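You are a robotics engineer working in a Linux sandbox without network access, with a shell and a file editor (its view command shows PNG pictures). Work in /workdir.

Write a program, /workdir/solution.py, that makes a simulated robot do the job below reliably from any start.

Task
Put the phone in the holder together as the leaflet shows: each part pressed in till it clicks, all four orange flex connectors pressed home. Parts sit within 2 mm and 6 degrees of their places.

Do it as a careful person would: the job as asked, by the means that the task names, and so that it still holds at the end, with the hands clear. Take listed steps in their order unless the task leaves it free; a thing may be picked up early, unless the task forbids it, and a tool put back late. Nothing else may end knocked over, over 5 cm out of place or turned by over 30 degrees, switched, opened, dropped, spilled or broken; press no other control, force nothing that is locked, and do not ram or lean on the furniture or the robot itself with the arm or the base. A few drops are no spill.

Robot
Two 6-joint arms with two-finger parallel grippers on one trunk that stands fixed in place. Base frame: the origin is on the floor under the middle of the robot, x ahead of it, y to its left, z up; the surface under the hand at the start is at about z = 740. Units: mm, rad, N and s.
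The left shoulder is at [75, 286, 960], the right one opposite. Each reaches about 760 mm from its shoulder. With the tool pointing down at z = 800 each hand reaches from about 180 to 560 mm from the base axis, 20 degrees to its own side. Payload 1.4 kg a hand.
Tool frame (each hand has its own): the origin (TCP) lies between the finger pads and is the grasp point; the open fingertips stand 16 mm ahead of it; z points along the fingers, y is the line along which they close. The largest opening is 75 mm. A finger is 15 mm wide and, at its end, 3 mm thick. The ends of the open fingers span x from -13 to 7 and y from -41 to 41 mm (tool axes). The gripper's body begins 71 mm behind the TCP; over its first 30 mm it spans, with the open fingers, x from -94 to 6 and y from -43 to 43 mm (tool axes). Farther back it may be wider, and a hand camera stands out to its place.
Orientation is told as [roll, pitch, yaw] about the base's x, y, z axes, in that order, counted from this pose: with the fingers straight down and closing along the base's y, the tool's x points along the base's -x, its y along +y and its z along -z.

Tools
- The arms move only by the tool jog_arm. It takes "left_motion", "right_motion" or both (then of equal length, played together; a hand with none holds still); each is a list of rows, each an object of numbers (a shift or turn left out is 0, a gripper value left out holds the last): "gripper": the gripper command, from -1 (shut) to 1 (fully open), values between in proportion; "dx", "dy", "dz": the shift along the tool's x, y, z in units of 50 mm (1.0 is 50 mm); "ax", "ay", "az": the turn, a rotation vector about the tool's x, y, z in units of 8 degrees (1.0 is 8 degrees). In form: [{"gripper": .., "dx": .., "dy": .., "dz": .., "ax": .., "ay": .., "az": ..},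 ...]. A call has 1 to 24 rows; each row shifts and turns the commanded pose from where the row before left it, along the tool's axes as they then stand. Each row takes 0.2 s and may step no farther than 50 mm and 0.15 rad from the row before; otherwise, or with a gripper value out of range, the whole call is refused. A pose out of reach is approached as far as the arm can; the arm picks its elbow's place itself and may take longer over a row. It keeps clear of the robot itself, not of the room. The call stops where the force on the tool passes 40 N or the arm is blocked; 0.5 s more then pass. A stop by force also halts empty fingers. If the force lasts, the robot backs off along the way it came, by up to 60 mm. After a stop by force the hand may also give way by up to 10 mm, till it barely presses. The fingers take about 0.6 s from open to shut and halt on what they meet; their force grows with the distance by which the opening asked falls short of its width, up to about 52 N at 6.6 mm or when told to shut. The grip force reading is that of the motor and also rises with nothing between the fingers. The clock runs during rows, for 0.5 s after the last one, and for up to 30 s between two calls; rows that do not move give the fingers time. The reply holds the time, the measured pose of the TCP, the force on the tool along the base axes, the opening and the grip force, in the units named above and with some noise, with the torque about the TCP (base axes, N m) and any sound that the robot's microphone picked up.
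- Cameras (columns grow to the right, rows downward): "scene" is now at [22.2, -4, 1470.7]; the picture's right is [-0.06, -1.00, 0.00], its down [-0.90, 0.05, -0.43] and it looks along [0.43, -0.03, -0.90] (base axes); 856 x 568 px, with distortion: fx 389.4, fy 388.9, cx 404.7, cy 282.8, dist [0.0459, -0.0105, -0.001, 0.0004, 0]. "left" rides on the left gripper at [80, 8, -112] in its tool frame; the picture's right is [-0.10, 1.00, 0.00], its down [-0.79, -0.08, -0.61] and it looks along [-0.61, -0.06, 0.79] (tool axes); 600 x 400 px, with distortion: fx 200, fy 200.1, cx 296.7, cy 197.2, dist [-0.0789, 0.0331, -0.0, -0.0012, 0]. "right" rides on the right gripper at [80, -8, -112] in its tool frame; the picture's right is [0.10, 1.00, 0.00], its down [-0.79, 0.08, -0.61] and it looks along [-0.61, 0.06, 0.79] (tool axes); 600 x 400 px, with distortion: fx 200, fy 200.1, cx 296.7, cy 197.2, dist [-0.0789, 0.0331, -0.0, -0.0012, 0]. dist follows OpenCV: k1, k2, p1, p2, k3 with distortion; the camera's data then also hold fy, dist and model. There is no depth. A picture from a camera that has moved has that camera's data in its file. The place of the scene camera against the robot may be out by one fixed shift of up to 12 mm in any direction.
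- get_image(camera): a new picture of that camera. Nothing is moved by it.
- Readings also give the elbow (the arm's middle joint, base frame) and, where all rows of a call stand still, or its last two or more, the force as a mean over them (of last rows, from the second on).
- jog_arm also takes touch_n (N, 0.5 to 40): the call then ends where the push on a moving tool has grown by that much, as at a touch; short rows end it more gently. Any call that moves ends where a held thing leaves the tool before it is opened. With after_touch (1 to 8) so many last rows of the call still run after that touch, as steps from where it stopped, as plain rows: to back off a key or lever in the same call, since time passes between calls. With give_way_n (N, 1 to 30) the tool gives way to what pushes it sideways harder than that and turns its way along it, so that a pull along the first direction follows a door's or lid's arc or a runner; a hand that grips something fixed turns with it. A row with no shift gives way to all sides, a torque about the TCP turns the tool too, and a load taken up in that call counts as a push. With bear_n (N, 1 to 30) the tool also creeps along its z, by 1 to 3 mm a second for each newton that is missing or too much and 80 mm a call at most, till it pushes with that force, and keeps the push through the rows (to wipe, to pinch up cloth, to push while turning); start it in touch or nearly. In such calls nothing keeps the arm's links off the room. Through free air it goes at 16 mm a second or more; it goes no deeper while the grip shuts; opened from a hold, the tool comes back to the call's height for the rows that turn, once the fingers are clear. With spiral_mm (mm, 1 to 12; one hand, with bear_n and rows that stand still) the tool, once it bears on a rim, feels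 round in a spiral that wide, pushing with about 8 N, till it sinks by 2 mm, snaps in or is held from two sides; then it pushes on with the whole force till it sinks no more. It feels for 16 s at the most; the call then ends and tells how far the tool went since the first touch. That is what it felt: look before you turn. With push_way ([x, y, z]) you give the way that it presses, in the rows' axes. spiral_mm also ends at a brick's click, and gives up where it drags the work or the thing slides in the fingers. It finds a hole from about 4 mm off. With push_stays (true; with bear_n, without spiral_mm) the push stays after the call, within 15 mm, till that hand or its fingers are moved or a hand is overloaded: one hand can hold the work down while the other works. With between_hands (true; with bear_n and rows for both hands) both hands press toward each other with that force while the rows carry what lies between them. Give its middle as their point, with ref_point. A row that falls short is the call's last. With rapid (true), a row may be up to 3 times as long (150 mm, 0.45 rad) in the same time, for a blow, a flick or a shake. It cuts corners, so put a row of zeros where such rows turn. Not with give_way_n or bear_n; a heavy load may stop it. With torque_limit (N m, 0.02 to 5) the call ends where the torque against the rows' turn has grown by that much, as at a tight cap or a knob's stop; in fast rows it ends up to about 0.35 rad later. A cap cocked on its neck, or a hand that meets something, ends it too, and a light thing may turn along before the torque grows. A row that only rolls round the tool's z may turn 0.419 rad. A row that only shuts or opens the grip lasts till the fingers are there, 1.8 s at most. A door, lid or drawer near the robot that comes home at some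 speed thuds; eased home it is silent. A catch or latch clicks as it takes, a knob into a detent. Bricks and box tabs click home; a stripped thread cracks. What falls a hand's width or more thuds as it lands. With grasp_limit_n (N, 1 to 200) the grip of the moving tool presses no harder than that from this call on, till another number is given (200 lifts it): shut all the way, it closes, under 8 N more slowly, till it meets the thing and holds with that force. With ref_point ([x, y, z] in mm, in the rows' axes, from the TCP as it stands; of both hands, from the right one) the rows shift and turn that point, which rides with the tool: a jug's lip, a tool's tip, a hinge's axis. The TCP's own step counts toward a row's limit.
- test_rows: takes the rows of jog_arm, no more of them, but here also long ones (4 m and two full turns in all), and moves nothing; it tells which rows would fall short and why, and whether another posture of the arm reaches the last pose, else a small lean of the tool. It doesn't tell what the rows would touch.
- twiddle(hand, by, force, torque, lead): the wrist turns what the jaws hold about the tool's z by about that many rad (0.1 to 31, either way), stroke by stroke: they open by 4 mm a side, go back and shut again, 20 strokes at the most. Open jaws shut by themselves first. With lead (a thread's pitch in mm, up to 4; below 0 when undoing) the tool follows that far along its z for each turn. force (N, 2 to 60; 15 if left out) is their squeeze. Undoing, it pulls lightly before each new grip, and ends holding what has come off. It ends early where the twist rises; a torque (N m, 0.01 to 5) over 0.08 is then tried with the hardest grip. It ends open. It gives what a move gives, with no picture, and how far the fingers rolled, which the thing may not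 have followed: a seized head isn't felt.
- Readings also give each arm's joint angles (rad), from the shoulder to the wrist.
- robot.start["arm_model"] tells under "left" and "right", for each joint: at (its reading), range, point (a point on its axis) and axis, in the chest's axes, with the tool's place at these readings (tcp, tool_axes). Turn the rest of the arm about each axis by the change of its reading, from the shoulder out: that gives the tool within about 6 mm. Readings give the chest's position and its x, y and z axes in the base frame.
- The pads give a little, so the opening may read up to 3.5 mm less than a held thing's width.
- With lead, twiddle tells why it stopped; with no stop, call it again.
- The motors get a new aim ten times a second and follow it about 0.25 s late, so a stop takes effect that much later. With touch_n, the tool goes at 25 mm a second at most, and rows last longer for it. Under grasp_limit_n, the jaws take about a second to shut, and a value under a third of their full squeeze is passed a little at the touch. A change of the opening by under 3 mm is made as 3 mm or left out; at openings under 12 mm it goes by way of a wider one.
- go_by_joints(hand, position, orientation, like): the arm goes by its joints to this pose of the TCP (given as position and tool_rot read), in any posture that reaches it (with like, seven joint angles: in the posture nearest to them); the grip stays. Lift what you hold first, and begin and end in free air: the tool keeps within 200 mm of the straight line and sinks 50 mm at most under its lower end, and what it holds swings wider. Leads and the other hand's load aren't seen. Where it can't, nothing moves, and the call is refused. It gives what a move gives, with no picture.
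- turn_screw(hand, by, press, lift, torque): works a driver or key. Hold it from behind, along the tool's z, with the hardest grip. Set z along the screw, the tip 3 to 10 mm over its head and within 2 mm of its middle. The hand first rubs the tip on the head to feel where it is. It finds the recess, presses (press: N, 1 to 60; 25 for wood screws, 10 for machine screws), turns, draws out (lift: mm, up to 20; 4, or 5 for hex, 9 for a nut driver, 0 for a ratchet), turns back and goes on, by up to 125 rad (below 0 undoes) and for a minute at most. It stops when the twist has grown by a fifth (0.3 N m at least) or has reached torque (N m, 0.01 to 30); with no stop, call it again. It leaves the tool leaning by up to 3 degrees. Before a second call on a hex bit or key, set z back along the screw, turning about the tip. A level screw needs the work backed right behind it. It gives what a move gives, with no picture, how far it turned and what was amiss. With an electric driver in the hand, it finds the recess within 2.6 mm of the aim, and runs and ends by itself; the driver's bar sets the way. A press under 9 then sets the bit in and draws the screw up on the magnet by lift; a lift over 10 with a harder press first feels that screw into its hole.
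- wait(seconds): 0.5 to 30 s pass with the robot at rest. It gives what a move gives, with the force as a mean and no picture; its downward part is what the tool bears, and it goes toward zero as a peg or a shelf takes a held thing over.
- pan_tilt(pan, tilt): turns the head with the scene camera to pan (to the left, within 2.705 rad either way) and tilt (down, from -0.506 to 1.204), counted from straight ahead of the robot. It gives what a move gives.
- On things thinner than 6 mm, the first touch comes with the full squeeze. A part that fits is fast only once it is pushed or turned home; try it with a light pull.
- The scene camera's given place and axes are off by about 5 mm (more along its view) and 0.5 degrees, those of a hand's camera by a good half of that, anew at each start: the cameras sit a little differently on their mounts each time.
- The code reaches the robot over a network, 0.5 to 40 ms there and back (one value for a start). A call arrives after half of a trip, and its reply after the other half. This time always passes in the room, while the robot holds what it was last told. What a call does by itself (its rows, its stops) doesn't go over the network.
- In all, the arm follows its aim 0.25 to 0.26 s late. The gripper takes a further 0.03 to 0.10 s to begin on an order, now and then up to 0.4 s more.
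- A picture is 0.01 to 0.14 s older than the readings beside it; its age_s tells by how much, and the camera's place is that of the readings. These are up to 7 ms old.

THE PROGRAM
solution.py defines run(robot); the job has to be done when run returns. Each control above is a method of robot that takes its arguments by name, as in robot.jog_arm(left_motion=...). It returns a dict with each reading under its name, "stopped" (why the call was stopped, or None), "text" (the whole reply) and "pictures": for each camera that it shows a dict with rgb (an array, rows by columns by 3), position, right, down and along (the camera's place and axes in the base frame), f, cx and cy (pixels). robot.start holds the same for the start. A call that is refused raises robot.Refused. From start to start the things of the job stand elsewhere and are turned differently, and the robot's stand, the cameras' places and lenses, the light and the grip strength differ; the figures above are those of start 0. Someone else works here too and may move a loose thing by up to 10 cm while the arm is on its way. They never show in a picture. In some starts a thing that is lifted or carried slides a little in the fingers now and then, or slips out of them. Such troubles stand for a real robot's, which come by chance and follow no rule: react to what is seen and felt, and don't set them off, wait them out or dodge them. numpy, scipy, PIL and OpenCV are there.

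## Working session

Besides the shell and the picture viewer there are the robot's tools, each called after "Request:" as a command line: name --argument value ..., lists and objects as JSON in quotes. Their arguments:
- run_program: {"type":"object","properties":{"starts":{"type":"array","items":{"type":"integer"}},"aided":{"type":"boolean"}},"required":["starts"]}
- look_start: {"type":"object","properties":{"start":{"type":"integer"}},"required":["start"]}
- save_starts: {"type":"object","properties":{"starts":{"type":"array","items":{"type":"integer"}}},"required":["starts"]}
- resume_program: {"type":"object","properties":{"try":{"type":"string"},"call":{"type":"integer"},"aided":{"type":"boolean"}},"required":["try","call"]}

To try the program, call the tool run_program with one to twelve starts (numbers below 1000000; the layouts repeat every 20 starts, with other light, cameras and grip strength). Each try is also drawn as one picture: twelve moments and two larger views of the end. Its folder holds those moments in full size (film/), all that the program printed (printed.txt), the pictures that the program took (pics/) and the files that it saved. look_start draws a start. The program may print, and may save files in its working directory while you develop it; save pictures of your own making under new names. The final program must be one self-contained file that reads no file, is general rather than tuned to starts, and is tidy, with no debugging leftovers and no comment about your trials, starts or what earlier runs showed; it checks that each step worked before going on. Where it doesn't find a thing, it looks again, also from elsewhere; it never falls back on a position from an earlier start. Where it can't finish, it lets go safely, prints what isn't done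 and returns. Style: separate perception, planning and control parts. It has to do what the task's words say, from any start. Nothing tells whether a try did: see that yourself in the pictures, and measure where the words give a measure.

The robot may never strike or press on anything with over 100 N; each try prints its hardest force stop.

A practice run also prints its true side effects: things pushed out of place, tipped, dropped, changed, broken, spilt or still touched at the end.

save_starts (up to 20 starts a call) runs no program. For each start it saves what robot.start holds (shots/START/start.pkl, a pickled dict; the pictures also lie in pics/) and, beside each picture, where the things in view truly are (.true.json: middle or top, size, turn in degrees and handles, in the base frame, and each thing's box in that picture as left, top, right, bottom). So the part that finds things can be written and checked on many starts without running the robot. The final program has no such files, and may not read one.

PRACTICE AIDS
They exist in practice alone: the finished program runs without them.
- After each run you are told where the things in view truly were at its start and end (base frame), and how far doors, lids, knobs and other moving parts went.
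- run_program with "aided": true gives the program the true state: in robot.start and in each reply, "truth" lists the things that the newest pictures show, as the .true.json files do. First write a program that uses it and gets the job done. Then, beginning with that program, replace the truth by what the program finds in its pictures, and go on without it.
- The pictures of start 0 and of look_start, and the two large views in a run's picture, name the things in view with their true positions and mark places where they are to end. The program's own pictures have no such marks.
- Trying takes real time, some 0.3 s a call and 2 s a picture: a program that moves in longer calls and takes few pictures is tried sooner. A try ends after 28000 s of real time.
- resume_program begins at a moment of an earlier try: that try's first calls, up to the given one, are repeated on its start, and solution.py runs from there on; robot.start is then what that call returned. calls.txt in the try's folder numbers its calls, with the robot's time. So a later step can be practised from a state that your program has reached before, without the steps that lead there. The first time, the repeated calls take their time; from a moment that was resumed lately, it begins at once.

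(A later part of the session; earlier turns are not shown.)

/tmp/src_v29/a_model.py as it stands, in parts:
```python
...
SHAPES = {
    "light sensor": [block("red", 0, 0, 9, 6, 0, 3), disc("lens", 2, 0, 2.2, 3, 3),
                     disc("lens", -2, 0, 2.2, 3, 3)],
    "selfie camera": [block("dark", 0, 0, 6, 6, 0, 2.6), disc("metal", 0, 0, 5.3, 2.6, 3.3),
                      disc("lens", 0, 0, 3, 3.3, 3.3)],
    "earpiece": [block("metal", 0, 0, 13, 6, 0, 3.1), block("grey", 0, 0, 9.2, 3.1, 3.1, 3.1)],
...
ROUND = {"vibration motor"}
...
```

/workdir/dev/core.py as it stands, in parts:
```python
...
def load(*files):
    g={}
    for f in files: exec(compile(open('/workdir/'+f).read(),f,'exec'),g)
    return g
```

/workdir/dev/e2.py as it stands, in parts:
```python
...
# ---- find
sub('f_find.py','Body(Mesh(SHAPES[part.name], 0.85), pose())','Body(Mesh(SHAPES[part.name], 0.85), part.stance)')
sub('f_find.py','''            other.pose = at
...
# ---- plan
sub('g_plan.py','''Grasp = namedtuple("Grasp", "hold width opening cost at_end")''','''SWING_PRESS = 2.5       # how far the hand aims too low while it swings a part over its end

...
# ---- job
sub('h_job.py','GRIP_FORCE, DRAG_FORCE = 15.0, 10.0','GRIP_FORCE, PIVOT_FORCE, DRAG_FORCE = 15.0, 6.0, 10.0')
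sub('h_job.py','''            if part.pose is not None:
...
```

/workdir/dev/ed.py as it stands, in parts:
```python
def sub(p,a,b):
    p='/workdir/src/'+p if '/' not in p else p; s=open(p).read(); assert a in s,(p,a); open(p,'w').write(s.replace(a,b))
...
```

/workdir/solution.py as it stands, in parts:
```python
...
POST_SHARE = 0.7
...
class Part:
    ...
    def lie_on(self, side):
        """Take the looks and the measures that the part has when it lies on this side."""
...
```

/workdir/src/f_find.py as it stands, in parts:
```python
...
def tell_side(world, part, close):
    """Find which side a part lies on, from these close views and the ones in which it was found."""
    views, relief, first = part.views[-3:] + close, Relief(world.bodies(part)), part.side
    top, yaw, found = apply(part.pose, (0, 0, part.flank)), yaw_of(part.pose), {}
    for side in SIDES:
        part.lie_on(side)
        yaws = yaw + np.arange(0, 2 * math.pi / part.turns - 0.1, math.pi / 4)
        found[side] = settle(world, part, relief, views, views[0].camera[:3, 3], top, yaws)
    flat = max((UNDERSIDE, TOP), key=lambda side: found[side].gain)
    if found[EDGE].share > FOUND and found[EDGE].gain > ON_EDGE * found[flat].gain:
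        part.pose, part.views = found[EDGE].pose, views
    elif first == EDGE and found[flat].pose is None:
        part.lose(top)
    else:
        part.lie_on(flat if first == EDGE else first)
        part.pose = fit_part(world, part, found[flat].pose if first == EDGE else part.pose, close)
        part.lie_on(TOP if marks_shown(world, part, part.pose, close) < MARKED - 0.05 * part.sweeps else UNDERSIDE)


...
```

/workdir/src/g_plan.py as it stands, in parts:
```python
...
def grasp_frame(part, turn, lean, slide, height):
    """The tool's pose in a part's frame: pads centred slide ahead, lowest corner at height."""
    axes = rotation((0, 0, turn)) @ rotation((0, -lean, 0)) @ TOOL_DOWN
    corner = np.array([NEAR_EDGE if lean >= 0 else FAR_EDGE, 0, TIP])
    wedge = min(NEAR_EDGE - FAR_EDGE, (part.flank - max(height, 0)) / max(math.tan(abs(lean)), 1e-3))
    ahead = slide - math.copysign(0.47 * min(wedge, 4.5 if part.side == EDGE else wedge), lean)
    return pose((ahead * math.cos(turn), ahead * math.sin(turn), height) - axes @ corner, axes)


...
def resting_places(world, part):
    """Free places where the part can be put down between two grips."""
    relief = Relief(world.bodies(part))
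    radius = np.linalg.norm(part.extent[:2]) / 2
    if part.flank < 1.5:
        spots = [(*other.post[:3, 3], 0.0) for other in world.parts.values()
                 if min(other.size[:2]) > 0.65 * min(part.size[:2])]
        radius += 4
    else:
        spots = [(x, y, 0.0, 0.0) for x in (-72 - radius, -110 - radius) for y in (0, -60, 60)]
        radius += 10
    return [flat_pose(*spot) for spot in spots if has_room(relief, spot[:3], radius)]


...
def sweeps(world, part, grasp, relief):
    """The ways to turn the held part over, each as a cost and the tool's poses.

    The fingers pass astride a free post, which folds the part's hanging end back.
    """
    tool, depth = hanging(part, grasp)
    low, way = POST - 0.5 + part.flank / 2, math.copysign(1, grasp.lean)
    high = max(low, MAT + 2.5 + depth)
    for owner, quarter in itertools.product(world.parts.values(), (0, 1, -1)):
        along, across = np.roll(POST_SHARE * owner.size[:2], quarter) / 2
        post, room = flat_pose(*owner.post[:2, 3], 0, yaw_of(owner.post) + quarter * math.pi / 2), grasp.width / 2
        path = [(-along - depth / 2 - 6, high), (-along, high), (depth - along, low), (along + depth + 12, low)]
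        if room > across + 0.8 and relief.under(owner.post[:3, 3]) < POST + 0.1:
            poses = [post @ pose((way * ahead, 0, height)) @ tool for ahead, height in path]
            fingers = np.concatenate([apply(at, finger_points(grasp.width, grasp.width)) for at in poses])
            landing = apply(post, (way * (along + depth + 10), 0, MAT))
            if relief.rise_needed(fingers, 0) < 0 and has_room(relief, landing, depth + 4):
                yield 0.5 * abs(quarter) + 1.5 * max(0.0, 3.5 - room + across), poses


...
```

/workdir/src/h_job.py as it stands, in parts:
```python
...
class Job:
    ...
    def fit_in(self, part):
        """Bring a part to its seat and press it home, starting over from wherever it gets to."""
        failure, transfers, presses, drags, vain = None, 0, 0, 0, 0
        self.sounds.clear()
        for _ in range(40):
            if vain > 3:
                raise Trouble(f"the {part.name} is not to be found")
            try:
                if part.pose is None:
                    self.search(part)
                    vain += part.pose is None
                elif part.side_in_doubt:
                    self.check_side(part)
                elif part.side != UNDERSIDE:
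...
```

Request:
run_program --starts '[620,621,623,624,625,626,627,629,630,631]' --aided true

```text
start 620: the program ran to its end; ended at 113 s after 51 calls; force stops 0; side effects: none; picture: runs/054_start620/film.png
truly, at the start (base frame, mm): earpiece middle [257.0, 204.0, 745.0], turned -101.0 degrees; light sensor middle [261.0, 275.0, 752.0], turned -85.0 degrees; logic board middle [421.0, 174.0, 751.0], turned -96.0 degrees; copper shield middle [356.0, 181.0, 744.0], turned -82.0 degrees; tin shield middle [291.0, 254.0, 744.0], turned -88.0 degrees; main camera middle [327.0, 268.0, 745.0], turned -74.0 degrees; port board middle [264.0, -165.0, 752.0], turned -79.0 degrees; brass shield middle [316.0, -283.0, 744.0], turned -73.0 degrees; vibration motor middle [264.0, -287.0, 752.0], turned -90.0 degrees; loudspeaker middle [355.0, -206.0, 745.0], turned -116.0 degrees; earphone jack middle [279.0, -236.0, 745.0], turned -69.0 degrees; pouch battery middle [418.0, -183.0, 752.0], turned -87.0 degrees; camera cover middle [423.0, 274.0, 750.0], turned -91.0 degrees; speaker cover middle [418.0, -287.0, 750.0], turned -94.0 degrees; phone frame middle [376.0, 0.0, 757.0], turned -90.0 degrees; phone leaflet middle [648.0, 2.0, 873.0], turned -94.0 degrees
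truly, at the end (base frame, mm): selfie camera middle [307.0, 79.0, 742.0], turned 108.0 degrees; earpiece middle [257.0, 204.0, 745.0], turned -101.0 degrees; light sensor middle [261.0, 275.0, 752.0], turned -85.0 degrees; logic board middle [421.0, 174.0, 751.0], turned -96.0 degrees; copper shield middle [356.0, 181.0, 744.0], turned -82.0 degrees; tin shield middle [291.0, 254.0, 744.0], turned -88.0 degrees; main camera middle [327.0, 268.0, 745.0], turned -74.0 degrees; wide-angle camera middle [364.0, 225.0, 752.0], turned -95.0 degrees; port board middle [264.0, -165.0, 752.0], turned -79.0 degrees; brass shield middle [316.0, -283.0, 744.0], turned -73.0 degrees; vibration motor middle [264.0, -287.0, 752.0], turned -90.0 degrees; loudspeaker middle [355.0, -206.0, 745.0], turned -116.0 degrees; earphone jack middle [279.0, -236.0, 745.0], turned -69.0 degrees; pouch battery middle [418.0, -183.0, 752.0], turned -87.0 degrees; camera cover middle [423.0, 274.0, 750.0], turned -91.0 degrees; speaker cover middle [418.0, -287.0, 750.0], turned -94.0 degrees
truly, parts that move: display connector turns from 0 (shut) to 125 (open) degrees: 120 at the start, 120 to 120 on the way, 120 at the end; fingerprint connector turns from 0 (shut) to 125 (open) degrees: 120 at the start, 120 to 120 on the way, 120 at the end
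108 c47 p13 >> left hand out of reach, approached as far as the arm can: row 14 (row 14: the arm would meet the robot's body; short by 7.0 mm and 0.087 rad)
Stopped: the left arm fell short. Not done: light sensor, selfie camera, earpiece, logic board, tin shield, copper shield, wide-angle camera, main camera, port board, brass shield, vibration motor, earphone jack, loudspeaker, display connector, fingerprint connector, port connector, pouch battery, battery connector, speaker cover, camera cover.
113 c51 p13 FINAL unseen ['light', 'selfi', 'earpi', 'logic', 'tin s', 'coppe', 'wide-', 'main ', 'port ', 'brass', 'vibra', 'earph', 'louds', 'pouch', 'speak',
done 0 0 clock 113 calls 51 pics 14 real 328 cpu 54

start 621: the program ran to its end; ended at 222 s after 94 calls; force stops 0; side effects: none; picture: runs/054_start621/film.png
truly, at the start (base frame, mm): earpiece middle [408.0, 322.0, 745.0], turned -94.0 degrees; logic board middle [571.0, 270.0, 751.0], turned -94.0 degrees; copper shield middle [449.0, 283.0, 744.0], turned -90.0 degrees; tin shield middle [488.0, 344.0, 744.0], turned -77.0 degrees; main camera middle [510.0, 294.0, 745.0], turned -62.0 degrees; port board middle [414.0, -88.0, 745.0], turned -80.0 degrees; brass shield middle [489.0, -64.0, 744.0], turned -125.0 degrees; vibration motor middle [414.0, -187.0, 752.0], turned -90.0 degrees; loudspeaker middle [487.0, -104.0, 745.0], turned -77.0 degrees; earphone jack middle [415.0, -141.0, 745.0], turned -104.0 degrees; pouch battery middle [568.0, -83.0, 752.0], turned -87.0 degrees; camera cover middle [572.0, 379.0, 750.0], turned -89.0 degrees; speaker cover middle [568.0, -187.0, 750.0], turned -94.0 degrees; round cell middle [408.0, -430.0, 752.0], turned -90.0 degrees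; round cell middle [408.0, -530.0, 752.0], turned 90.0 degrees; round cell middle [458.0, -430.0, 752.0], turned 90.0 degrees
truly, at the end (base frame, mm): earpiece middle [408.0, 322.0, 745.0], turned -94.0 degrees; light sensor middle [447.0, 100.0, 742.0], turned -179.0 degrees; logic board middle [571.0, 270.0, 751.0], turned -94.0 degrees; copper shield middle [449.0, 283.0, 744.0], turned -90.0 degrees; tin shield middle [488.0, 344.0, 744.0], turned -77.0 degrees; main camera middle [510.0, 294.0, 745.0], turned -62.0 degrees; wide-angle camera middle [514.0, 325.0, 752.0], turned -95.0 degrees; port board middle [414.0, -88.0, 745.0], turned -80.0 degrees; brass shield middle [489.0, -64.0, 744.0], turned -125.0 degrees; vibration motor middle [414.0, -187.0, 752.0], turned -90.0 degrees; loudspeaker middle [487.0, -104.0, 745.0], turned -77.0 degrees; earphone jack middle [415.0, -141.0, 745.0], turned -104.0 degrees; pouch battery middle [568.0, -83.0, 752.0], turned -87.0 degrees; camera cover middle [572.0, 379.0, 750.0], turned -89.0 degrees; speaker cover middle [568.0, -187.0, 750.0], turned -94.0 degrees; round cell middle [408.0, -430.0, 752.0], turned -90.0 degrees
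truly, parts that move: display connector turns from 0 (shut) to 125 (open) degrees: 120 at the start, 120 to 120 on the way, 120 at the end
124 c52 p13 STOOD light sensor T -115 275 12 y5.0 t0  391
138 c60 p16 search light sensor ['light'] [-102 50.2 0] underside T[-1 -0.2 1.5] y-5 t90/0
146 c64 p18 SIDE light sensor edge T -103 50 3 y126.0 t90  9
157 c66 p19 MARKS light sensor edge 0.95 ['0.95'] T[0 -0.2 0] y0 t90/0
174 c73 p20 FALL light sensor edge 8.0 [-77.4 0 5.5] [0.6 0 -0.8] [0 1 0]
202 c86 p23 search light sensor ['light'] [-79 -0.2 0] underside T[0 0.2 0.5] y-0 t0/0
209 c90 p25 MARKS light sensor underside 1.44 ['1.51', '1.38'] T[0.1 0.3 0.5] y0 t0/0
209 c90 p25 SIDE light sensor underside T -79 0 2 y-89.0 t0  8
209 c90 p25 UPRIGHT light sensor T -79 0 2 y-89.0 t0 
222 c94 p25 FINAL unseen ['light', 'selfi', 'earpi', 'logic', 'tin s', 'coppe', 'wide-', 'main ', 'port ', 'brass', 'vibra', 'earph', 'louds', 'pouch', 'speak',
done 0 0 clock 222 calls 94 pics 26 real 538 cpu 85

start 623: the program ran to its end; ended at 114 s after 51 calls; force stops 0; side effects: none; picture: runs/054_start623/film.png
truly, at the start (base frame, mm): selfie camera middle [261.0, 255.0, 752.0], turned -82.0 degrees; earpiece middle [259.0, 287.0, 745.0], turned -76.0 degrees; light sensor middle [261.0, 375.0, 752.0], turned -85.0 degrees; logic board middle [417.0, 270.0, 751.0], turned -99.0 degrees; copper shield middle [308.0, 276.0, 744.0], turned -71.0 degrees; tin shield middle [311.0, 376.0, 744.0], turned -83.0 degrees; main camera middle [447.0, 322.0, 745.0], turned -83.0 degrees; wide-angle camera middle [364.0, 325.0, 752.0], turned -95.0 degrees; port board middle [270.0, -64.0, 752.0], turned -84.0 degrees; brass shield middle [310.0, -93.0, 744.0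], turned -119.0 degrees; vibration motor middle [264.0, -187.0, 752.0], turned -90.0 degrees; loudspeaker middle [356.0, -104.0, 745.0], turned -92.0 degrees; earphone jack middle [266.0, -114.0, 745.0], turned -79.0 degrees; pouch battery middle [418.0, -83.0, 752.0], turned -87.0 degrees; camera cover middle [420.0, 375.0, 750.0], turned -84.0 degrees; speaker cover middle [331.0, -188.0, 744.0], turned -95.0 degrees
truly, at the end (base frame, mm): selfie camera middle [315.0, 161.0, 742.0], turned -106.0 degrees; earpiece middle [259.0, 287.0, 745.0], turned -76.0 degrees; light sensor middle [261.0, 375.0, 752.0], turned -85.0 degrees; logic board middle [417.0, 270.0, 751.0], turned -99.0 degrees; copper shield middle [308.0, 276.0, 744.0], turned -71.0 degrees; tin shield middle [311.0, 376.0, 744.0], turned -83.0 degrees; main camera middle [447.0, 322.0, 745.0], turned -83.0 degrees; wide-angle camera middle [364.0, 325.0, 752.0], turned -95.0 degrees; port board middle [270.0, -64.0, 752.0], turned -84.0 degrees; brass shield middle [310.0, -93.0, 744.0], turned -119.0 degrees; vibration motor middle [264.0, -187.0, 752.0], turned -90.0 degrees; loudspeaker middle [356.0, -104.0, 745.0], turned -92.0 degrees; earphone jack middle [266.0, -114.0, 745.0], turned -79.0 degrees; pouch battery middle [418.0, -83.0, 752.0], turned -87.0 degrees; camera cover middle [420.0, 375.0, 750.0], turned -84.0 degrees; speaker cover middle [331.0, -188.0, 744.0], turned -95.0 degrees
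truly, parts that move: display connector turns from 0 (shut) to 125 (open) degrees: 120 at the start, 120 to 120 on the way, 120 at the end; fingerprint connector turns from 0 (shut) to 125 (open) degrees: 120 at the start, 120 to 120 on the way, 120 at the end
110 c47 p13 >> left hand out of reach, approached as far as the arm can: row 17 (row 17: the arm would meet the robot's body; short by 10.0 mm and 0.14 rad)
Stopped: the left arm fell short. Not done: light sensor, selfie camera, earpiece, logic board, tin shield, copper shield, wide-angle camera, main camera, port board, brass shield, vibration motor, earphone jack, loudspeaker, display connector, fingerprint connector, port connector, pouch battery, battery connector, speaker cover, camera cover.
114 c51 p13 FINAL unseen ['light', 'selfi', 'earpi', 'logic', 'tin s', 'coppe', 'wide-', 'main ', 'port ', 'brass', 'vibra', 'earph', 'louds', 'pouch', 'speak',
done 0 0 clock 114 calls 51 pics 14 real 379 cpu 58

start 624: the program ran to its end; ended at 278 s after 89 calls; force stops 0; side effects: none; picture: runs/054_start624/film.png
truly, at the start (base frame, mm): earpiece middle [446.0, 214.0, 745.0], turned -120.0 degrees; logic board middle [515.0, 121.0, 751.0], turned -98.0 degrees; copper shield middle [403.0, 110.0, 749.0], turned -82.0 degrees; tin shield middle [438.0, 141.0, 744.0], turned -84.0 degrees; main camera middle [502.0, 171.0, 745.0], turned -65.0 degrees; port board middle [364.0, -223.0, 752.0], turned -80.0 degrees; brass shield middle [368.0, -306.0, 744.0], turned -129.0 degrees; vibration motor middle [364.0, -337.0, 752.0], turned -90.0 degrees; loudspeaker middle [407.0, -234.0, 745.0], turned -80.0 degrees; pouch battery middle [518.0, -233.0, 752.0], turned -87.0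 degrees; camera cover middle [528.0, 230.0, 750.0], turned -87.0 degrees; speaker cover middle [518.0, -337.0, 750.0], turned -94.0 degrees; phone frame middle [476.0, -50.0, 757.0], turned -90.0 degrees; display connector middle [480.0, -22.0, 765.0], turned to 120.0 degrees (shut 0.0, open 125.0)
truly, at the end (base frame, mm): selfie camera middle [371.0, -3.0, 743.0], turned -73.0 degrees; earpiece middle [446.0, 214.0, 745.0], turned -120.0 degrees; light sensor middle [361.0, 225.0, 752.0], turned -85.0 degrees; logic board middle [515.0, 121.0, 751.0], turned -98.0 degrees; copper shield middle [403.0, 110.0, 749.0], turned -82.0 degrees; tin shield middle [438.0, 141.0, 744.0], turned -84.0 degrees; main camera middle [502.0, 171.0, 745.0], turned -65.0 degrees; port board middle [364.0, -223.0, 752.0], turned -80.0 degrees; brass shield middle [368.0, -306.0, 744.0], turned -129.0 degrees; vibration motor middle [364.0, -337.0, 752.0], turned -90.0 degrees; loudspeaker middle [407.0, -234.0, 745.0], turned -80.0 degrees; earphone jack middle [420.0, -321.0, 745.0], turned -67.0 degrees; pouch battery middle [518.0, -233.0, 752.0], turned -87.0 degrees; camera cover middle [528.0, 230.0, 750.0], turned -87.0 degrees; speaker cover middle [518.0, -337.0, 750.0], turned -94.0 degrees; round cell middle [358.0, -580.0, 752.0], turned -90.0 degrees
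truly, parts that move: display connector turns from 0 (shut) to 125 (open) degrees: 120 at the start, 120 to 120 on the way, 120 at the end; fingerprint connector turns from 0 (shut) to 125 (open) degrees: 120 at the start, 120 to 120 on the way, 120 at the end; pouch battery connector turns from 0 (shut) to 125 (open) degrees: 95 at the start, 95 to 95 on the way, 95 at the end; port connector turns from 0 (shut) to 125 (open) degrees: 120 at the start, 120 to 120 on the way, 120 at the end
273 c85 p24 STOOD selfie camera T -115 155 12 y8.0 t0  680
273 c85 p24 TIME
278 c89 p24 FINAL unseen ['light', 'selfi', 'earpi', 'logic', 'tin s', 'coppe', 'wide-', 'main ', 'port ', 'brass', 'vibra', 'earph', 'louds', 'pouch', 'speak',
done 0 0 clock 278 calls 89 pics 25 real 688 cpu 176

start 625: the program ran to its end; ended at 113 s after 50 calls; force stops 0; side effects: none; picture: runs/054_start625/film.png
truly, at the start (base frame, mm): earpiece middle [350.0, 382.0, 745.0], turned -110.0 degrees; light sensor middle [311.0, 375.0, 752.0], turned -85.0 degrees; logic board middle [466.0, 265.0, 751.0], turned -95.0 degrees; copper shield middle [339.0, 285.0, 744.0], turned -101.0 degrees; tin shield middle [403.0, 258.0, 744.0], turned -82.0 degrees; main camera middle [397.0, 356.0, 745.0], turned -78.0 degrees; wide-angle camera middle [414.0, 325.0, 752.0], turned -95.0 degrees; port board middle [313.0, -93.0, 745.0], turned -82.0 degrees; brass shield middle [372.0, -174.0, 744.0], turned -81.0 degrees; vibration motor middle [314.0, -187.0, 752.0], turned -90.0 degrees; loudspeaker middle [406.0, -87.0, 745.0], turned -106.0 degrees; earphone jack middle [358.0, -123.0, 745.0], turned -81.0 degrees; pouch battery middle [469.0, -89.0, 752.0], turned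 -92.0 degrees; camera cover middle [483.0, 371.0, 750.0], turned -83.0 degrees; speaker cover middle [468.0, -187.0, 750.0], turned -94.0 degrees; display connector middle [430.0, 128.0, 765.0], turned to 120.0 degrees (shut 0.0, open 125.0)
truly, at the end (base frame, mm): selfie camera middle [298.0, 133.0, 742.0], turned -58.0 degrees; earpiece middle [350.0, 382.0, 745.0], turned -110.0 degrees; light sensor middle [311.0, 375.0, 752.0], turned -85.0 degrees; logic board middle [466.0, 265.0, 751.0], turned -95.0 degrees; copper shield middle [339.0, 285.0, 744.0], turned -101.0 degrees; tin shield middle [403.0, 258.0, 744.0], turned -82.0 degrees; main camera middle [397.0, 356.0, 745.0], turned -78.0 degrees; port board middle [313.0, -93.0, 745.0], turned -82.0 degrees; brass shield middle [372.0, -174.0, 744.0], turned -81.0 degrees; vibration motor middle [314.0, -187.0, 752.0], turned -90.0 degrees; loudspeaker middle [406.0, -87.0, 745.0], turned -106.0 degrees; earphone jack middle [358.0, -123.0, 745.0], turned -81.0 degrees; pouch battery middle [469.0, -89.0, 752.0], turned -92.0 degrees; camera cover middle [483.0, 371.0, 750.0], turned -83.0 degrees; speaker cover middle [468.0, -187.0, 750.0], turned -94.0 degrees; round cell middle [308.0, -430.0, 752.0], turned -90.0 degrees
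truly, parts that move: display connector turns from 0 (shut) to 125 (open) degrees: 120 at the start, 120 to 120 on the way, 120 at the end; fingerprint connector turns from 0 (shut) to 125 (open) degrees: 120 at the start, 120 to 120 on the way, 120 at the end
107 c46 p13 >> left hand out of reach, approached as far as the arm can: row 24 (row 24: the arm would meet the robot's body; short by 9.0 mm and 0.017 rad)
Stopped: the left arm fell short. Not done: light sensor, selfie camera, earpiece, logic board, tin shield, copper shield, wide-angle camera, main camera, port board, brass shield, vibration motor, earphone jack, loudspeaker, display connector, fingerprint connector, port connector, pouch battery, battery connector, speaker cover, camera cover.
113 c50 p13 FINAL unseen ['light', 'selfi', 'earpi', 'logic', 'tin s', 'coppe', 'wide-', 'main ', 'port ', 'brass', 'vibra', 'earph', 'louds', 'pouch', 'speak',
done 0 0 clock 113 calls 50 pics 14 real 346 cpu 51

start 626: the program ran to its end; ended at 116 s after 53 calls; force stops 0; side effects: none; picture: runs/054_start626/film.png
truly, at the start (base frame, mm): selfie camera middle [261.0, 305.0, 752.0], turned -82.0 degrees; earpiece middle [264.0, 396.0, 745.0], turned -96.0 degrees; light sensor middle [261.0, 425.0, 752.0], turned -85.0 degrees; logic board middle [421.0, 320.0, 751.0], turned -94.0 degrees; copper shield middle [312.0, 304.0, 751.0], turned -83.0 degrees; tin shield middle [331.0, 423.0, 744.0], turned -83.0 degrees; main camera middle [355.0, 318.0, 745.0], turned -89.0 degrees; wide-angle camera middle [364.0, 375.0, 752.0], turned -95.0 degrees; port board middle [264.0, -13.0, 752.0], turned -85.0 degrees; brass shield middle [306.0, -59.0, 744.0], turned -95.0 degrees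; vibration motor middle [264.0, -137.0, 752.0], turned -90.0 degrees; loudspeaker middle [360.0, -50.0, 745.0], turned -104.0 degrees; earphone jack middle [346.0, -134.0, 745.0], turned -82.0 degrees; pouch battery middle [418.0, -33.0, 752.0], turned -87.0 degrees; camera cover middle [434.0, 425.0, 750.0], turned -90.0 degrees; speaker cover middle [418.0, -137.0, 750.0], turned -94.0 degrees
truly, at the end (base frame, mm): selfie camera middle [261.0, 305.0, 752.0], turned -82.0 degrees; earpiece middle [264.0, 396.0, 745.0], turned -96.0 degrees; light sensor middle [261.0, 425.0, 752.0], turned -85.0 degrees; logic board middle [421.0, 320.0, 751.0], turned -94.0 degrees; copper shield middle [312.0, 304.0, 751.0], turned -83.0 degrees; tin shield middle [331.0, 423.0, 744.0], turned -83.0 degrees; main camera middle [357.0, 318.0, 745.0], turned -87.0 degrees; wide-angle camera middle [364.0, 375.0, 752.0], turned -95.0 degrees; port board middle [264.0, -13.0, 752.0], turned -85.0 degrees; brass shield middle [306.0, -59.0, 744.0], turned -95.0 degrees; vibration motor middle [264.0, -137.0, 752.0], turned -90.0 degrees; loudspeaker middle [360.0, -50.0, 745.0], turned -104.0 degrees; earphone jack middle [346.0, -134.0, 745.0], turned -82.0 degrees; pouch battery middle [418.0, -33.0, 752.0], turned -87.0 degrees; camera cover middle [434.0, 425.0, 750.0], turned -90.0 degrees; speaker cover middle [418.0, -137.0, 750.0], turned -94.0 degrees
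truly, parts that move: fingerprint connector turns from 0 (shut) to 125 (open) degrees: 120 at the start, 120 to 120 on the way, 120 at the end; display connector turns from 0 (shut) to 125 (open) degrees: 120 at the start, 120 to 120 on the way, 120 at the end
98 c41 p12 >> the left forearm leant on something, up to 21 N
100 c42 p12 >> the left forearm leant on something, up to 16 N
103 c44 p13 >> the left forearm leant on something, up to 19 N
105 c45 p13 >> the left forearm leant on something, up to 18 N
107 c46 p13 >> the left forearm leant on something, up to 6 N
109 c48 p13 >> the left forearm leant on something, up to 7 N
110 c49 p13 >> the left forearm leant on something, up to 5 N
Stopped: the fingers missed the selfie camera. Not done: light sensor, selfie camera, earpiece, logic board, tin shield, copper shield, wide-angle camera, main camera, port board, brass shield, vibration motor, earphone jack, loudspeaker, display connector, fingerprint connector, port connector, pouch battery, battery connector, speaker cover, camera cover.
116 c53 p13 FINAL unseen ['light', 'selfi', 'earpi', 'logic', 'tin s', 'coppe', 'wide-', 'main ', 'port ', 'brass', 'vibra', 'earph', 'louds', 'pouch', 'speak',
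done 0 0 clock 116 calls 53 pics 14 real 385 cpu 62

start 627: the program ran to its end; ended at 117 s after 52 calls; force stops 0; side effects: none; picture: runs/054_start627/film.png
truly, at the start (base frame, mm): earpiece middle [307.0, 243.0, 745.0], turned -98.0 degrees; light sensor middle [311.0, 325.0, 752.0], turned -85.0 degrees; logic board middle [472.0, 219.0, 751.0], turned -85.0 degrees; copper shield middle [411.0, 217.0, 744.0], turned -77.0 degrees; tin shield middle [314.0, 294.0, 744.0], turned -75.0 degrees; main camera middle [359.0, 322.0, 745.0], turned -97.0 degrees; port board middle [327.0, -114.0, 750.0], turned -84.0 degrees; brass shield middle [370.0, -100.0, 744.0], turned -94.0 degrees; vibration motor middle [314.0, -237.0, 752.0], turned -90.0 degrees; loudspeaker middle [406.0, -135.0, 745.0], turned -99.0 degrees; earphone jack middle [384.0, -225.0, 745.0], turned -94.0 degrees; pouch battery middle [468.0, -133.0, 752.0], turned -87.0 degrees; camera cover middle [473.0, 323.0, 750.0], turned -91.0 degrees; speaker cover middle [468.0, -237.0, 750.0], turned -94.0 degrees; display connector middle [431.0, 78.0, 765.0], turned to 120.0 degrees (shut 0.0, open 125.0); phone frame middle [426.0, 50.0, 757.0], turned -90.0 degrees
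truly, at the end (base frame, mm): selfie camera middle [303.0, -9.0, 742.0], turned -1.0 degrees; earpiece middle [307.0, 243.0, 745.0], turned -98.0 degrees; light sensor middle [311.0, 325.0, 752.0], turned -85.0 degrees; logic board middle [472.0, 219.0, 751.0], turned -85.0 degrees; copper shield middle [411.0, 217.0, 744.0], turned -77.0 degrees; tin shield middle [314.0, 294.0, 744.0], turned -75.0 degrees; main camera middle [359.0, 322.0, 745.0], turned -97.0 degrees; port board middle [327.0, -114.0, 750.0], turned -84.0 degrees; brass shield middle [370.0, -100.0, 744.0], turned -94.0 degrees; loudspeaker middle [406.0, -135.0, 745.0], turned -99.0 degrees; pouch battery middle [468.0, -133.0, 752.0], turned -87.0 degrees; camera cover middle [473.0, 323.0, 750.0], turned -91.0 degrees; speaker cover middle [468.0, -237.0, 750.0], turned -94.0 degrees; round cell middle [308.0, -480.0, 752.0], turned -90.0 degrees; round cell middle [357.0, -480.0, 752.0], turned 90.0 degrees; round cell middle [407.0, -480.0, 752.0], turned -90.0 degrees
truly, parts that move: display connector turns from 0 (shut) to 125 (open) degrees: 120 at the start, 120 to 120 on the way, 120 at the end; fingerprint connector turns from 0 (shut) to 125 (open) degrees: 120 at the start, 120 to 120 on the way, 120 at the end
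112 c48 p13 >> left hand out of reach, approached as far as the arm can: row 21 (row 21: the arm would meet the robot's body; short by 9.0 mm and 0.122 rad)
Stopped: the left arm fell short. Not done: light sensor, selfie camera, earpiece, logic board, tin shield, copper shield, wide-angle camera, main camera, port board, brass shield, vibration motor, earphone jack, loudspeaker, display connector, fingerprint connector, port connector, pouch battery, battery connector, speaker cover, camera cover.
117 c52 p13 FINAL unseen ['light', 'selfi', 'earpi', 'logic', 'tin s', 'coppe', 'wide-', 'main ', 'port ', 'brass', 'vibra', 'earph', 'louds', 'pouch', 'speak',
done 0 0 clock 117 calls 52 pics 14 real 385 cpu 63

start 629: the program ran to its end; ended at 130 s after 57 calls; force stops 0; side effects: none; picture: runs/054_start629/film.png
truly, at the start (base frame, mm): selfie camera middle [261.0, 105.0, 752.0], turned -82.0 degrees; earpiece middle [262.0, 188.0, 745.0], turned -115.0 degrees; light sensor middle [261.0, 225.0, 752.0], turned -85.0 degrees; logic board middle [425.0, 122.0, 751.0], turned -93.0 degrees; copper shield middle [364.0, 104.0, 744.0], turned -78.0 degrees; tin shield middle [313.0, 198.0, 744.0], turned -118.0 degrees; main camera middle [342.0, 143.0, 745.0], turned -66.0 degrees; wide-angle camera middle [364.0, 175.0, 752.0], turned -95.0 degrees; port board middle [275.0, -213.0, 751.0], turned -81.0 degrees; brass shield middle [334.0, -331.0, 744.0], turned -117.0 degrees; vibration motor middle [264.0, -337.0, 752.0], turned -90.0 degrees; loudspeaker middle [346.0, -249.0, 745.0], turned -82.0 degrees; earphone jack middle [258.0, -309.0, 745.0], turned -95.0 degrees; pouch battery middle [418.0, -233.0, 752.0], turned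 -87.0 degrees; camera cover middle [431.0, 229.0, 750.0], turned -90.0 degrees; speaker cover middle [418.0, -337.0, 750.0], turned -94.0 degrees
truly, at the end (base frame, mm): earpiece middle [272.0, 5.0, 742.0], turned -112.0 degrees; light sensor middle [261.0, 225.0, 752.0], turned -85.0 degrees; logic board middle [425.0, 122.0, 751.0], turned -93.0 degrees; copper shield middle [364.0, 104.0, 744.0], turned -78.0 degrees; tin shield middle [313.0, 198.0, 744.0], turned -118.0 degrees; main camera middle [342.0, 143.0, 745.0], turned -66.0 degrees; wide-angle camera middle [364.0, 175.0, 752.0], turned -95.0 degrees; port board middle [275.0, -213.0, 751.0], turned -81.0 degrees; brass shield middle [334.0, -331.0, 744.0], turned -117.0 degrees; vibration motor middle [264.0, -337.0, 752.0], turned -90.0 degrees; loudspeaker middle [346.0, -249.0, 745.0], turned -82.0 degrees; earphone jack middle [258.0, -309.0, 745.0], turned -95.0 degrees; pouch battery middle [418.0, -233.0, 752.0], turned -87.0 degrees; camera cover middle [431.0, 229.0, 750.0], turned -90.0 degrees; speaker cover middle [418.0, -337.0, 750.0], turned -94.0 degrees; round cell middle [258.0, -580.0, 752.0], turned -90.0 degrees
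Stopped: the left hand has come down on something. Not done: light sensor, selfie camera, earpiece, logic board, tin shield, copper shield, wide-angle camera, main camera, port board, brass shield, vibration motor, earphone jack, loudspeaker, display connector, fingerprint connector, port connector, pouch battery, battery connector, speaker cover, camera cover.
130 c57 p13 FINAL unseen ['light', 'selfi', 'earpi', 'logic', 'tin s', 'coppe', 'wide-', 'main ', 'port ', 'brass', 'vibra', 'earph', 'louds', 'pouch', 'speak',
done 0 0 clock 130 calls 57 pics 14 real 363 cpu 54

start 630: the program ran to its end; ended at 300 s after 126 calls; force stops 0; side effects: none; picture: runs/054_start630/film.png
truly, at the start (base frame, mm): earpiece middle [400.0, 191.0, 745.0], turned -81.0 degrees; light sensor middle [361.0, 275.0, 752.0], turned -85.0 degrees; logic board middle [522.0, 168.0, 751.0], turned -96.0 degrees; copper shield middle [457.0, 177.0, 744.0], turned -59.0 degrees; tin shield middle [393.0, 268.0, 744.0], turned -85.0 degrees; main camera middle [363.0, 185.0, 745.0], turned -58.0 degrees; port board middle [369.0, -161.0, 752.0], turned -85.0 degrees; brass shield middle [416.0, -291.0, 744.0], turned -116.0 degrees; vibration motor middle [364.0, -287.0, 752.0], turned -90.0 degrees; loudspeaker middle [451.0, -172.0, 745.0], turned -95.0 degrees; earphone jack middle [413.0, -228.0, 745.0], turned -85.0 degrees; pouch battery middle [514.0, -184.0, 752.0], turned -85.0 degrees; camera cover middle [528.0, 280.0, 750.0], turned -87.0 degrees; speaker cover middle [518.0, -287.0, 750.0], turned -94.0 degrees; phone frame middle [476.0, 0.0, 757.0], turned -90.0 degrees; display connector middle [481.0, 28.0, 765.0], turned to 120.0 degrees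 (shut 0.0, open 125.0)
truly, at the end (base frame, mm): selfie camera middle [417.0, 161.0, 752.0], turned -95.0 degrees; earpiece middle [400.0, 191.0, 745.0], turned -81.0 degrees; light sensor middle [362.0, 160.0, 746.0], turned -80.0 degrees; logic board middle [522.0, 168.0, 751.0], turned -96.0 degrees; copper shield middle [457.0, 177.0, 744.0], turned -59.0 degrees; tin shield middle [393.0, 268.0, 744.0], turned -85.0 degrees; main camera middle [363.0, 185.0, 745.0], turned -58.0 degrees; wide-angle camera middle [464.0, 225.0, 752.0], turned -95.0 degrees; port board middle [369.0, -161.0, 752.0], turned -85.0 degrees; brass shield middle [416.0, -291.0, 744.0], turned -116.0 degrees; vibration motor middle [364.0, -287.0, 752.0], turned -90.0 degrees; loudspeaker middle [451.0, -172.0, 745.0], turned -95.0 degrees; earphone jack middle [413.0, -228.0, 745.0], turned -85.0 degrees; pouch battery middle [514.0, -184.0, 752.0], turned -85.0 degrees; camera cover middle [528.0, 280.0, 750.0], turned -87.0 degrees; speaker cover middle [518.0, -287.0, 750.0], turned -94.0 degrees
truly, parts that move: display connector turns from 0 (shut) to 125 (open) degrees: 120 at the start, 120 to 120 on the way, 120 at the end; fingerprint connector turns from 0 (shut) to 125 (open) degrees: 120 at the start, 120 to 120 on the way, 120 at the end
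125 c53 p13 STOOD light sensor T -115 275 12 y5.0 t0  382
140 c61 p16 search light sensor ['light'] [-106.3 49.7 0] underside T[0.3 0.3 0.5] y1 t180/0
147 c65 p18 MARKS light sensor underside 0.00 ['0.01', '-0.00'] T[0.2 0.3 0.5] y-0 t180/0
147 c65 p18 SIDE light sensor top T -106 50 2 y-52.0 t180  7
164 c71 p19 SWING light sensor left [-116 161.8 7.8] [-111.6 130.6 7] -81.6 [-0.1 0.6 -0.8]
183 c78 p20 >> stopped in row 13 (left hand): the held thing left the tool; the commanded pose is now the measured one
183 c78 p20 TROUBLE the left arm stopped: stopped in row 13 (left hand): the held thing left the tool; the commanded pose is now the measured one
200 c87 p23 search light sensor ['light'] [-116.5 167 3] top T[-0.5 0 0.5] y0 t180/0
207 c91 p25 MARKS light sensor top 0.00 ['0.01', '-0.00'] T[-0.5 0 0.5] y0 t180/0
207 c91 p25 SIDE light sensor top T -117 167 5 y189.0 t180  9
232 c99 p26 SWING light sensor left [-116 161.8 7.8] [-111.6 130.6 7] -81.6 [-0.1 0.6 -0.8]
247 c106 p27 >> stopped in row 7 (left hand): the held thing left the tool; the commanded pose is now the measured one
247 c106 p27 TROUBLE the left arm stopped: stopped in row 7 (left hand): the held thing left the tool; the commanded pose is now the measured one
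264 c116 p30 search light sensor ['light'] [-115.4 159 8.3] top T[1.5 -0.1 -3.4] y-6 t90/45
273 c120 p32 SIDE light sensor edge T -114 160 6 y10.0 t90  18
295 c122 p33 MARKS light sensor edge 0.54 ['0.54'] T[0.3 -0.3 0] y-177 t90/0
295 c122 p33 TIME
300 c126 p33 FINAL unseen ['light', 'selfi', 'earpi', 'logic', 'tin s', 'coppe', 'wide-', 'main ', 'port ', 'brass', 'vibra', 'earph', 'louds', 'pouch', 'speak'
done 0 0 clock 300 calls 126 pics 34 real 651 cpu 112

start 631: the program ran to its end; ended at 127 s after 55 calls; force stops 0; side effects: none; picture: runs/054_start631/film.png
truly, at the start (base frame, mm): earpiece middle [417.0, 380.0, 748.0], turned -122.0 degrees; light sensor middle [361.0, 375.0, 752.0], turned -85.0 degrees; logic board middle [521.0, 270.0, 751.0], turned -94.0 degrees; copper shield middle [416.0, 260.0, 751.0], turned -61.0 degrees; tin shield middle [438.0, 298.0, 744.0], turned -82.0 degrees; main camera middle [460.0, 388.0, 745.0], turned -58.0 degrees; port board middle [365.0, -56.0, 752.0], turned -83.0 degrees; brass shield middle [430.0, -174.0, 744.0], turned -73.0 degrees; vibration motor middle [364.0, -187.0, 752.0], turned -90.0 degrees; loudspeaker middle [433.0, -79.0, 745.0], turned -104.0 degrees; pouch battery middle [515.0, -88.0, 752.0], turned -88.0 degrees; camera cover middle [528.0, 380.0, 750.0], turned -87.0 degrees; speaker cover middle [518.0, -187.0, 750.0], turned -94.0 degrees; round cell middle [358.0, -430.0, 752.0], turned -90.0 degrees; round cell middle [407.0, -430.0, 752.0], turned 90.0 degrees; round cell middle [358.0, -530.0, 752.0], turned 90.0 degrees
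truly, at the end (base frame, mm): selfie camera middle [376.0, 144.0, 742.0], turned 1.0 degrees; earpiece middle [417.0, 380.0, 748.0], turned -122.0 degrees; logic board middle [521.0, 270.0, 751.0], turned -94.0 degrees; copper shield middle [416.0, 260.0, 751.0], turned -61.0 degrees; tin shield middle [438.0, 298.0, 744.0], turned -82.0 degrees; main camera middle [460.0, 388.0, 745.0], turned -58.0 degrees; wide-angle camera middle [464.0, 325.0, 752.0], turned -95.0 degrees; port board middle [365.0, -56.0, 752.0], turned -83.0 degrees; brass shield middle [430.0, -174.0, 744.0], turned -73.0 degrees; loudspeaker middle [433.0, -79.0, 745.0], turned -104.0 degrees; pouch battery middle [515.0, -88.0, 752.0], turned -88.0 degrees; camera cover middle [528.0, 380.0, 750.0], turned -87.0 degrees; speaker cover middle [518.0, -187.0, 750.0], turned -94.0 degrees; round cell middle [358.0, -430.0, 752.0], turned -90.0 degrees; round cell middle [407.0, -430.0, 752.0], turned 90.0 degrees; round cell middle [358.0, -530.0, 752.0], turned 90.0 degrees
truly, parts that move: display connector turns from 0 (shut) to 125 (open) degrees: 120 at the start, 120 to 125 on the way, 125 at the end; fingerprint connector turns from 0 (shut) to 125 (open) degrees: 120 at the start, 120 to 120 on the way, 120 at the end
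Stopped: the left hand has come down on something. Not done: light sensor, selfie camera, earpiece, logic board, tin shield, copper shield, wide-angle camera, main camera, port board, brass shield, vibration motor, earphone jack, loudspeaker, display connector, fingerprint connector, port connector, pouch battery, battery connector, speaker cover, camera cover.
127 c55 p13 FINAL unseen ['light', 'selfi', 'earpi', 'logic', 'tin s', 'coppe', 'wide-', 'main ', 'port ', 'brass', 'vibra', 'earph', 'louds', 'pouch', 'speak',
done 0 0 clock 127 calls 55 pics 14 real 428 cpu 72
```

```bash
cd /workdir/dev && cat > t18.py <<'E'
from lib import *
for d in sorted(glob.glob('/workdir/runs/04[79]_*/log.pkl')):
    LOG,PICS=pickle.load(open(d,'rb')); last={}
    for c,k,o in LOG:
        for t in o.get('truth') or []: last[t['name']]=t
    print(d.split('/')[-2],[(n[:6],t['yaw']) for n,t in last.items() if n in SHAPES and n not in ROUND and abs((t['yaw']+90+180)%360-180)>20])
E
timeout 60 python t18.py; ls ../runs/051_start701/pics/*.png | sed 's/.*pics.//; s/.png//' | sort -n | tr '\n' ' ' | cut -c1-1500; grep -v "  sw\|surprise" ../runs/054_start624/notes.txt | cut -c1-170 | head -20
```

```text
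047_start417 []
047_start502 [('tin sh', 90.0)]
047_start540 []
047_start541 []
047_start542 [('tin sh', 90.0)]
047_start543 []
047_start544 []
047_start546 []
047_start549 []
047_start554 [('earpho', -67.0)]
047_start557 []
047_start558 [('earpie', 103.0), ('earpho', 0.0)]
049_start580 []
049_start581 []
049_start582 [('tin sh', 90.0)]
049_start583 []
049_start584 []
049_start585 []
049_start586 []
049_start587 []
049_start589 []
049_start590 []
049_start594 []
049_start598 []
000_left 000_right 000_scene 003_scene 006_right 010_right 014_right 017_right 021_right 025_left 028_left 032_left 035_left 039_left 043_left 047_left 049_left 053_left 062_left 069_left 073_left 078_left 086_left 096_left 108_left 115_left 125_left 131_left 146_left 154_left 162_left 165_left 171_left 184_left 190_left 195_left 209_left 216_left 222_left 227_left 240_left 247_left 253_left 263_left 273_left 283_left 285_left 289_left 297_left 304_left 311_left 314_left 323_right 327_right 329_right 334_left 340_left 348_left 351_left 363_right 368_right 373_right 382_right 386_right 396_right 403_right 412_right 416_left 419_left 432_left 443_right 446_right 450_right 452_right 454_right 457_right 465_right 468_right 471_right 475_right 477_right 480_right 487_right 500_right 505_left 519_right 525_right 536_right 541_left 554_left 570_left 573_left 591_left 595_left 614_left 619_right 629_right 638_right 642_left 649_left 657_left 671_left 687_left 692_right 698_right 703_right 706_right 718_right 733_left 741_left 746_left 751_left 762_left 
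25 c17 p4 touch right None [-3.6 -3.5 13.5] [2.1 -3.3 0.4 0.6 -0.2 0.1] 0.8
50 c32 p9 touch left None [-0.1 3.8 12.2] [1.4 0.1 -0.6 -0.2 -0.8 0.3] 0.7
216 c71 p23 search selfie camera ['light', 'selfi', 'earpi', 'logic', 'tin s', 'coppe', 'wide-', 'main ', 'port ', 'brass', 'vibra', 'earph', 'louds', 'pouch', 'speak', '
250 c74 p24 hover selfie c [-114.9 155.2 9.9] [0 0.4 0 -2] 0.64 T[-0.1 -0.2 0.5] y2 t0/0
258 c78 p24 grip l [-0.1 0 0.2] 5.3 6.0 lean 0.6 yaw 5.8 n 4
273 c85 p24 STOOD selfie camera T -115 155 12 y8.0 t0  680
273 c85 p24 TIME
278 c89 p24 FINAL unseen ['light', 'selfi', 'earpi', 'logic', 'tin s', 'coppe', 'wide-', 'main ', 'port ', 'brass', 'vibra', 'earph', 'louds', 'pouch', 'speak', 'camer']
```

```bash
cd /workdir/dev && cat > /tmp/e3.py <<'E'
import sys; sys.path.insert(0,'/workdir/dev')
from ed import *
sub('g_plan.py','np.roll(POST_SHARE * owner.size[:2], quarter)','np.roll(POST_SHARE * owner.extent[:2], quarter)')
sub('g_plan.py','if min(other.size[:2]) > 0.65 * min(part.size[:2])','if min(other.extent[:2]) > 0.65 * min(part.extent[:2])')
sub('f_find.py','''        part.pose, part.views = found[EDGE].pose, views
''','''        part.lie_on(EDGE)
        part.pose, part.views = found[EDGE].pose, views
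''')
sub('h_job.py','for _ in range(40):\n            if vain','for _ in range(60):\n            if vain')
sub('g_plan.py','''    ahead = slide - math.copysign(0.47 * min(wedge, 4.5 if part.side == EDGE else wedge), lean)''','''    ahead = slide - math.copysign(0.47 * (min(wedge, 4.5) if part.side == EDGE else wedge), lean)''')
E
python /tmp/e3.py; cd .. && ./mk.sh && awk 'length>120' solution.py; cp -r src /tmp/src_v30; cat src/a_head.py; python - <<'E'
import ast,re,builtins
s=open('/workdir/solution.py').read(); t=ast.parse(s)
names=[n.name for n in ast.walk(t) if isinstance(n,(ast.FunctionDef,ast.ClassDef))]+[x.id for n in t.body if isinstance(n,ast.Assign) for y in n.targets for x in ast.walk(y) if isinstance(x,ast.Name)]
print('unused',[n for n in names if len(re.findall(r'\b'+n+r'\b',s))<2])
stores={n.id for n in ast.walk(t) if isinstance(n,ast.Name) and isinstance(n.ctx,ast.Store)}|set(names)|{a.arg for a in ast.walk(t) if isinstance(a,ast.arg)}|{(a.asname or a.name) for n in ast.walk(t) if isinstance(n,(ast.Import,ast.ImportFrom)) for a in n.names}|set(dir(builtins))|{h.name for h in ast.walk(t) if isinstance(h,ast.ExceptHandler)}
print('undefined',{n.id for n in ast.walk(t) if isinstance(n,ast.Name)}-stores)
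E
grep -n "upside_down\|\.turned\b" solution.py
```

```text
import contextlib
import functools
import itertools
import math
import re
from collections import namedtuple

import cv2
import numpy as np
from scipy import fft, optimize
from scipy.spatial.transform import Rotation

unused []
undefined set()
```

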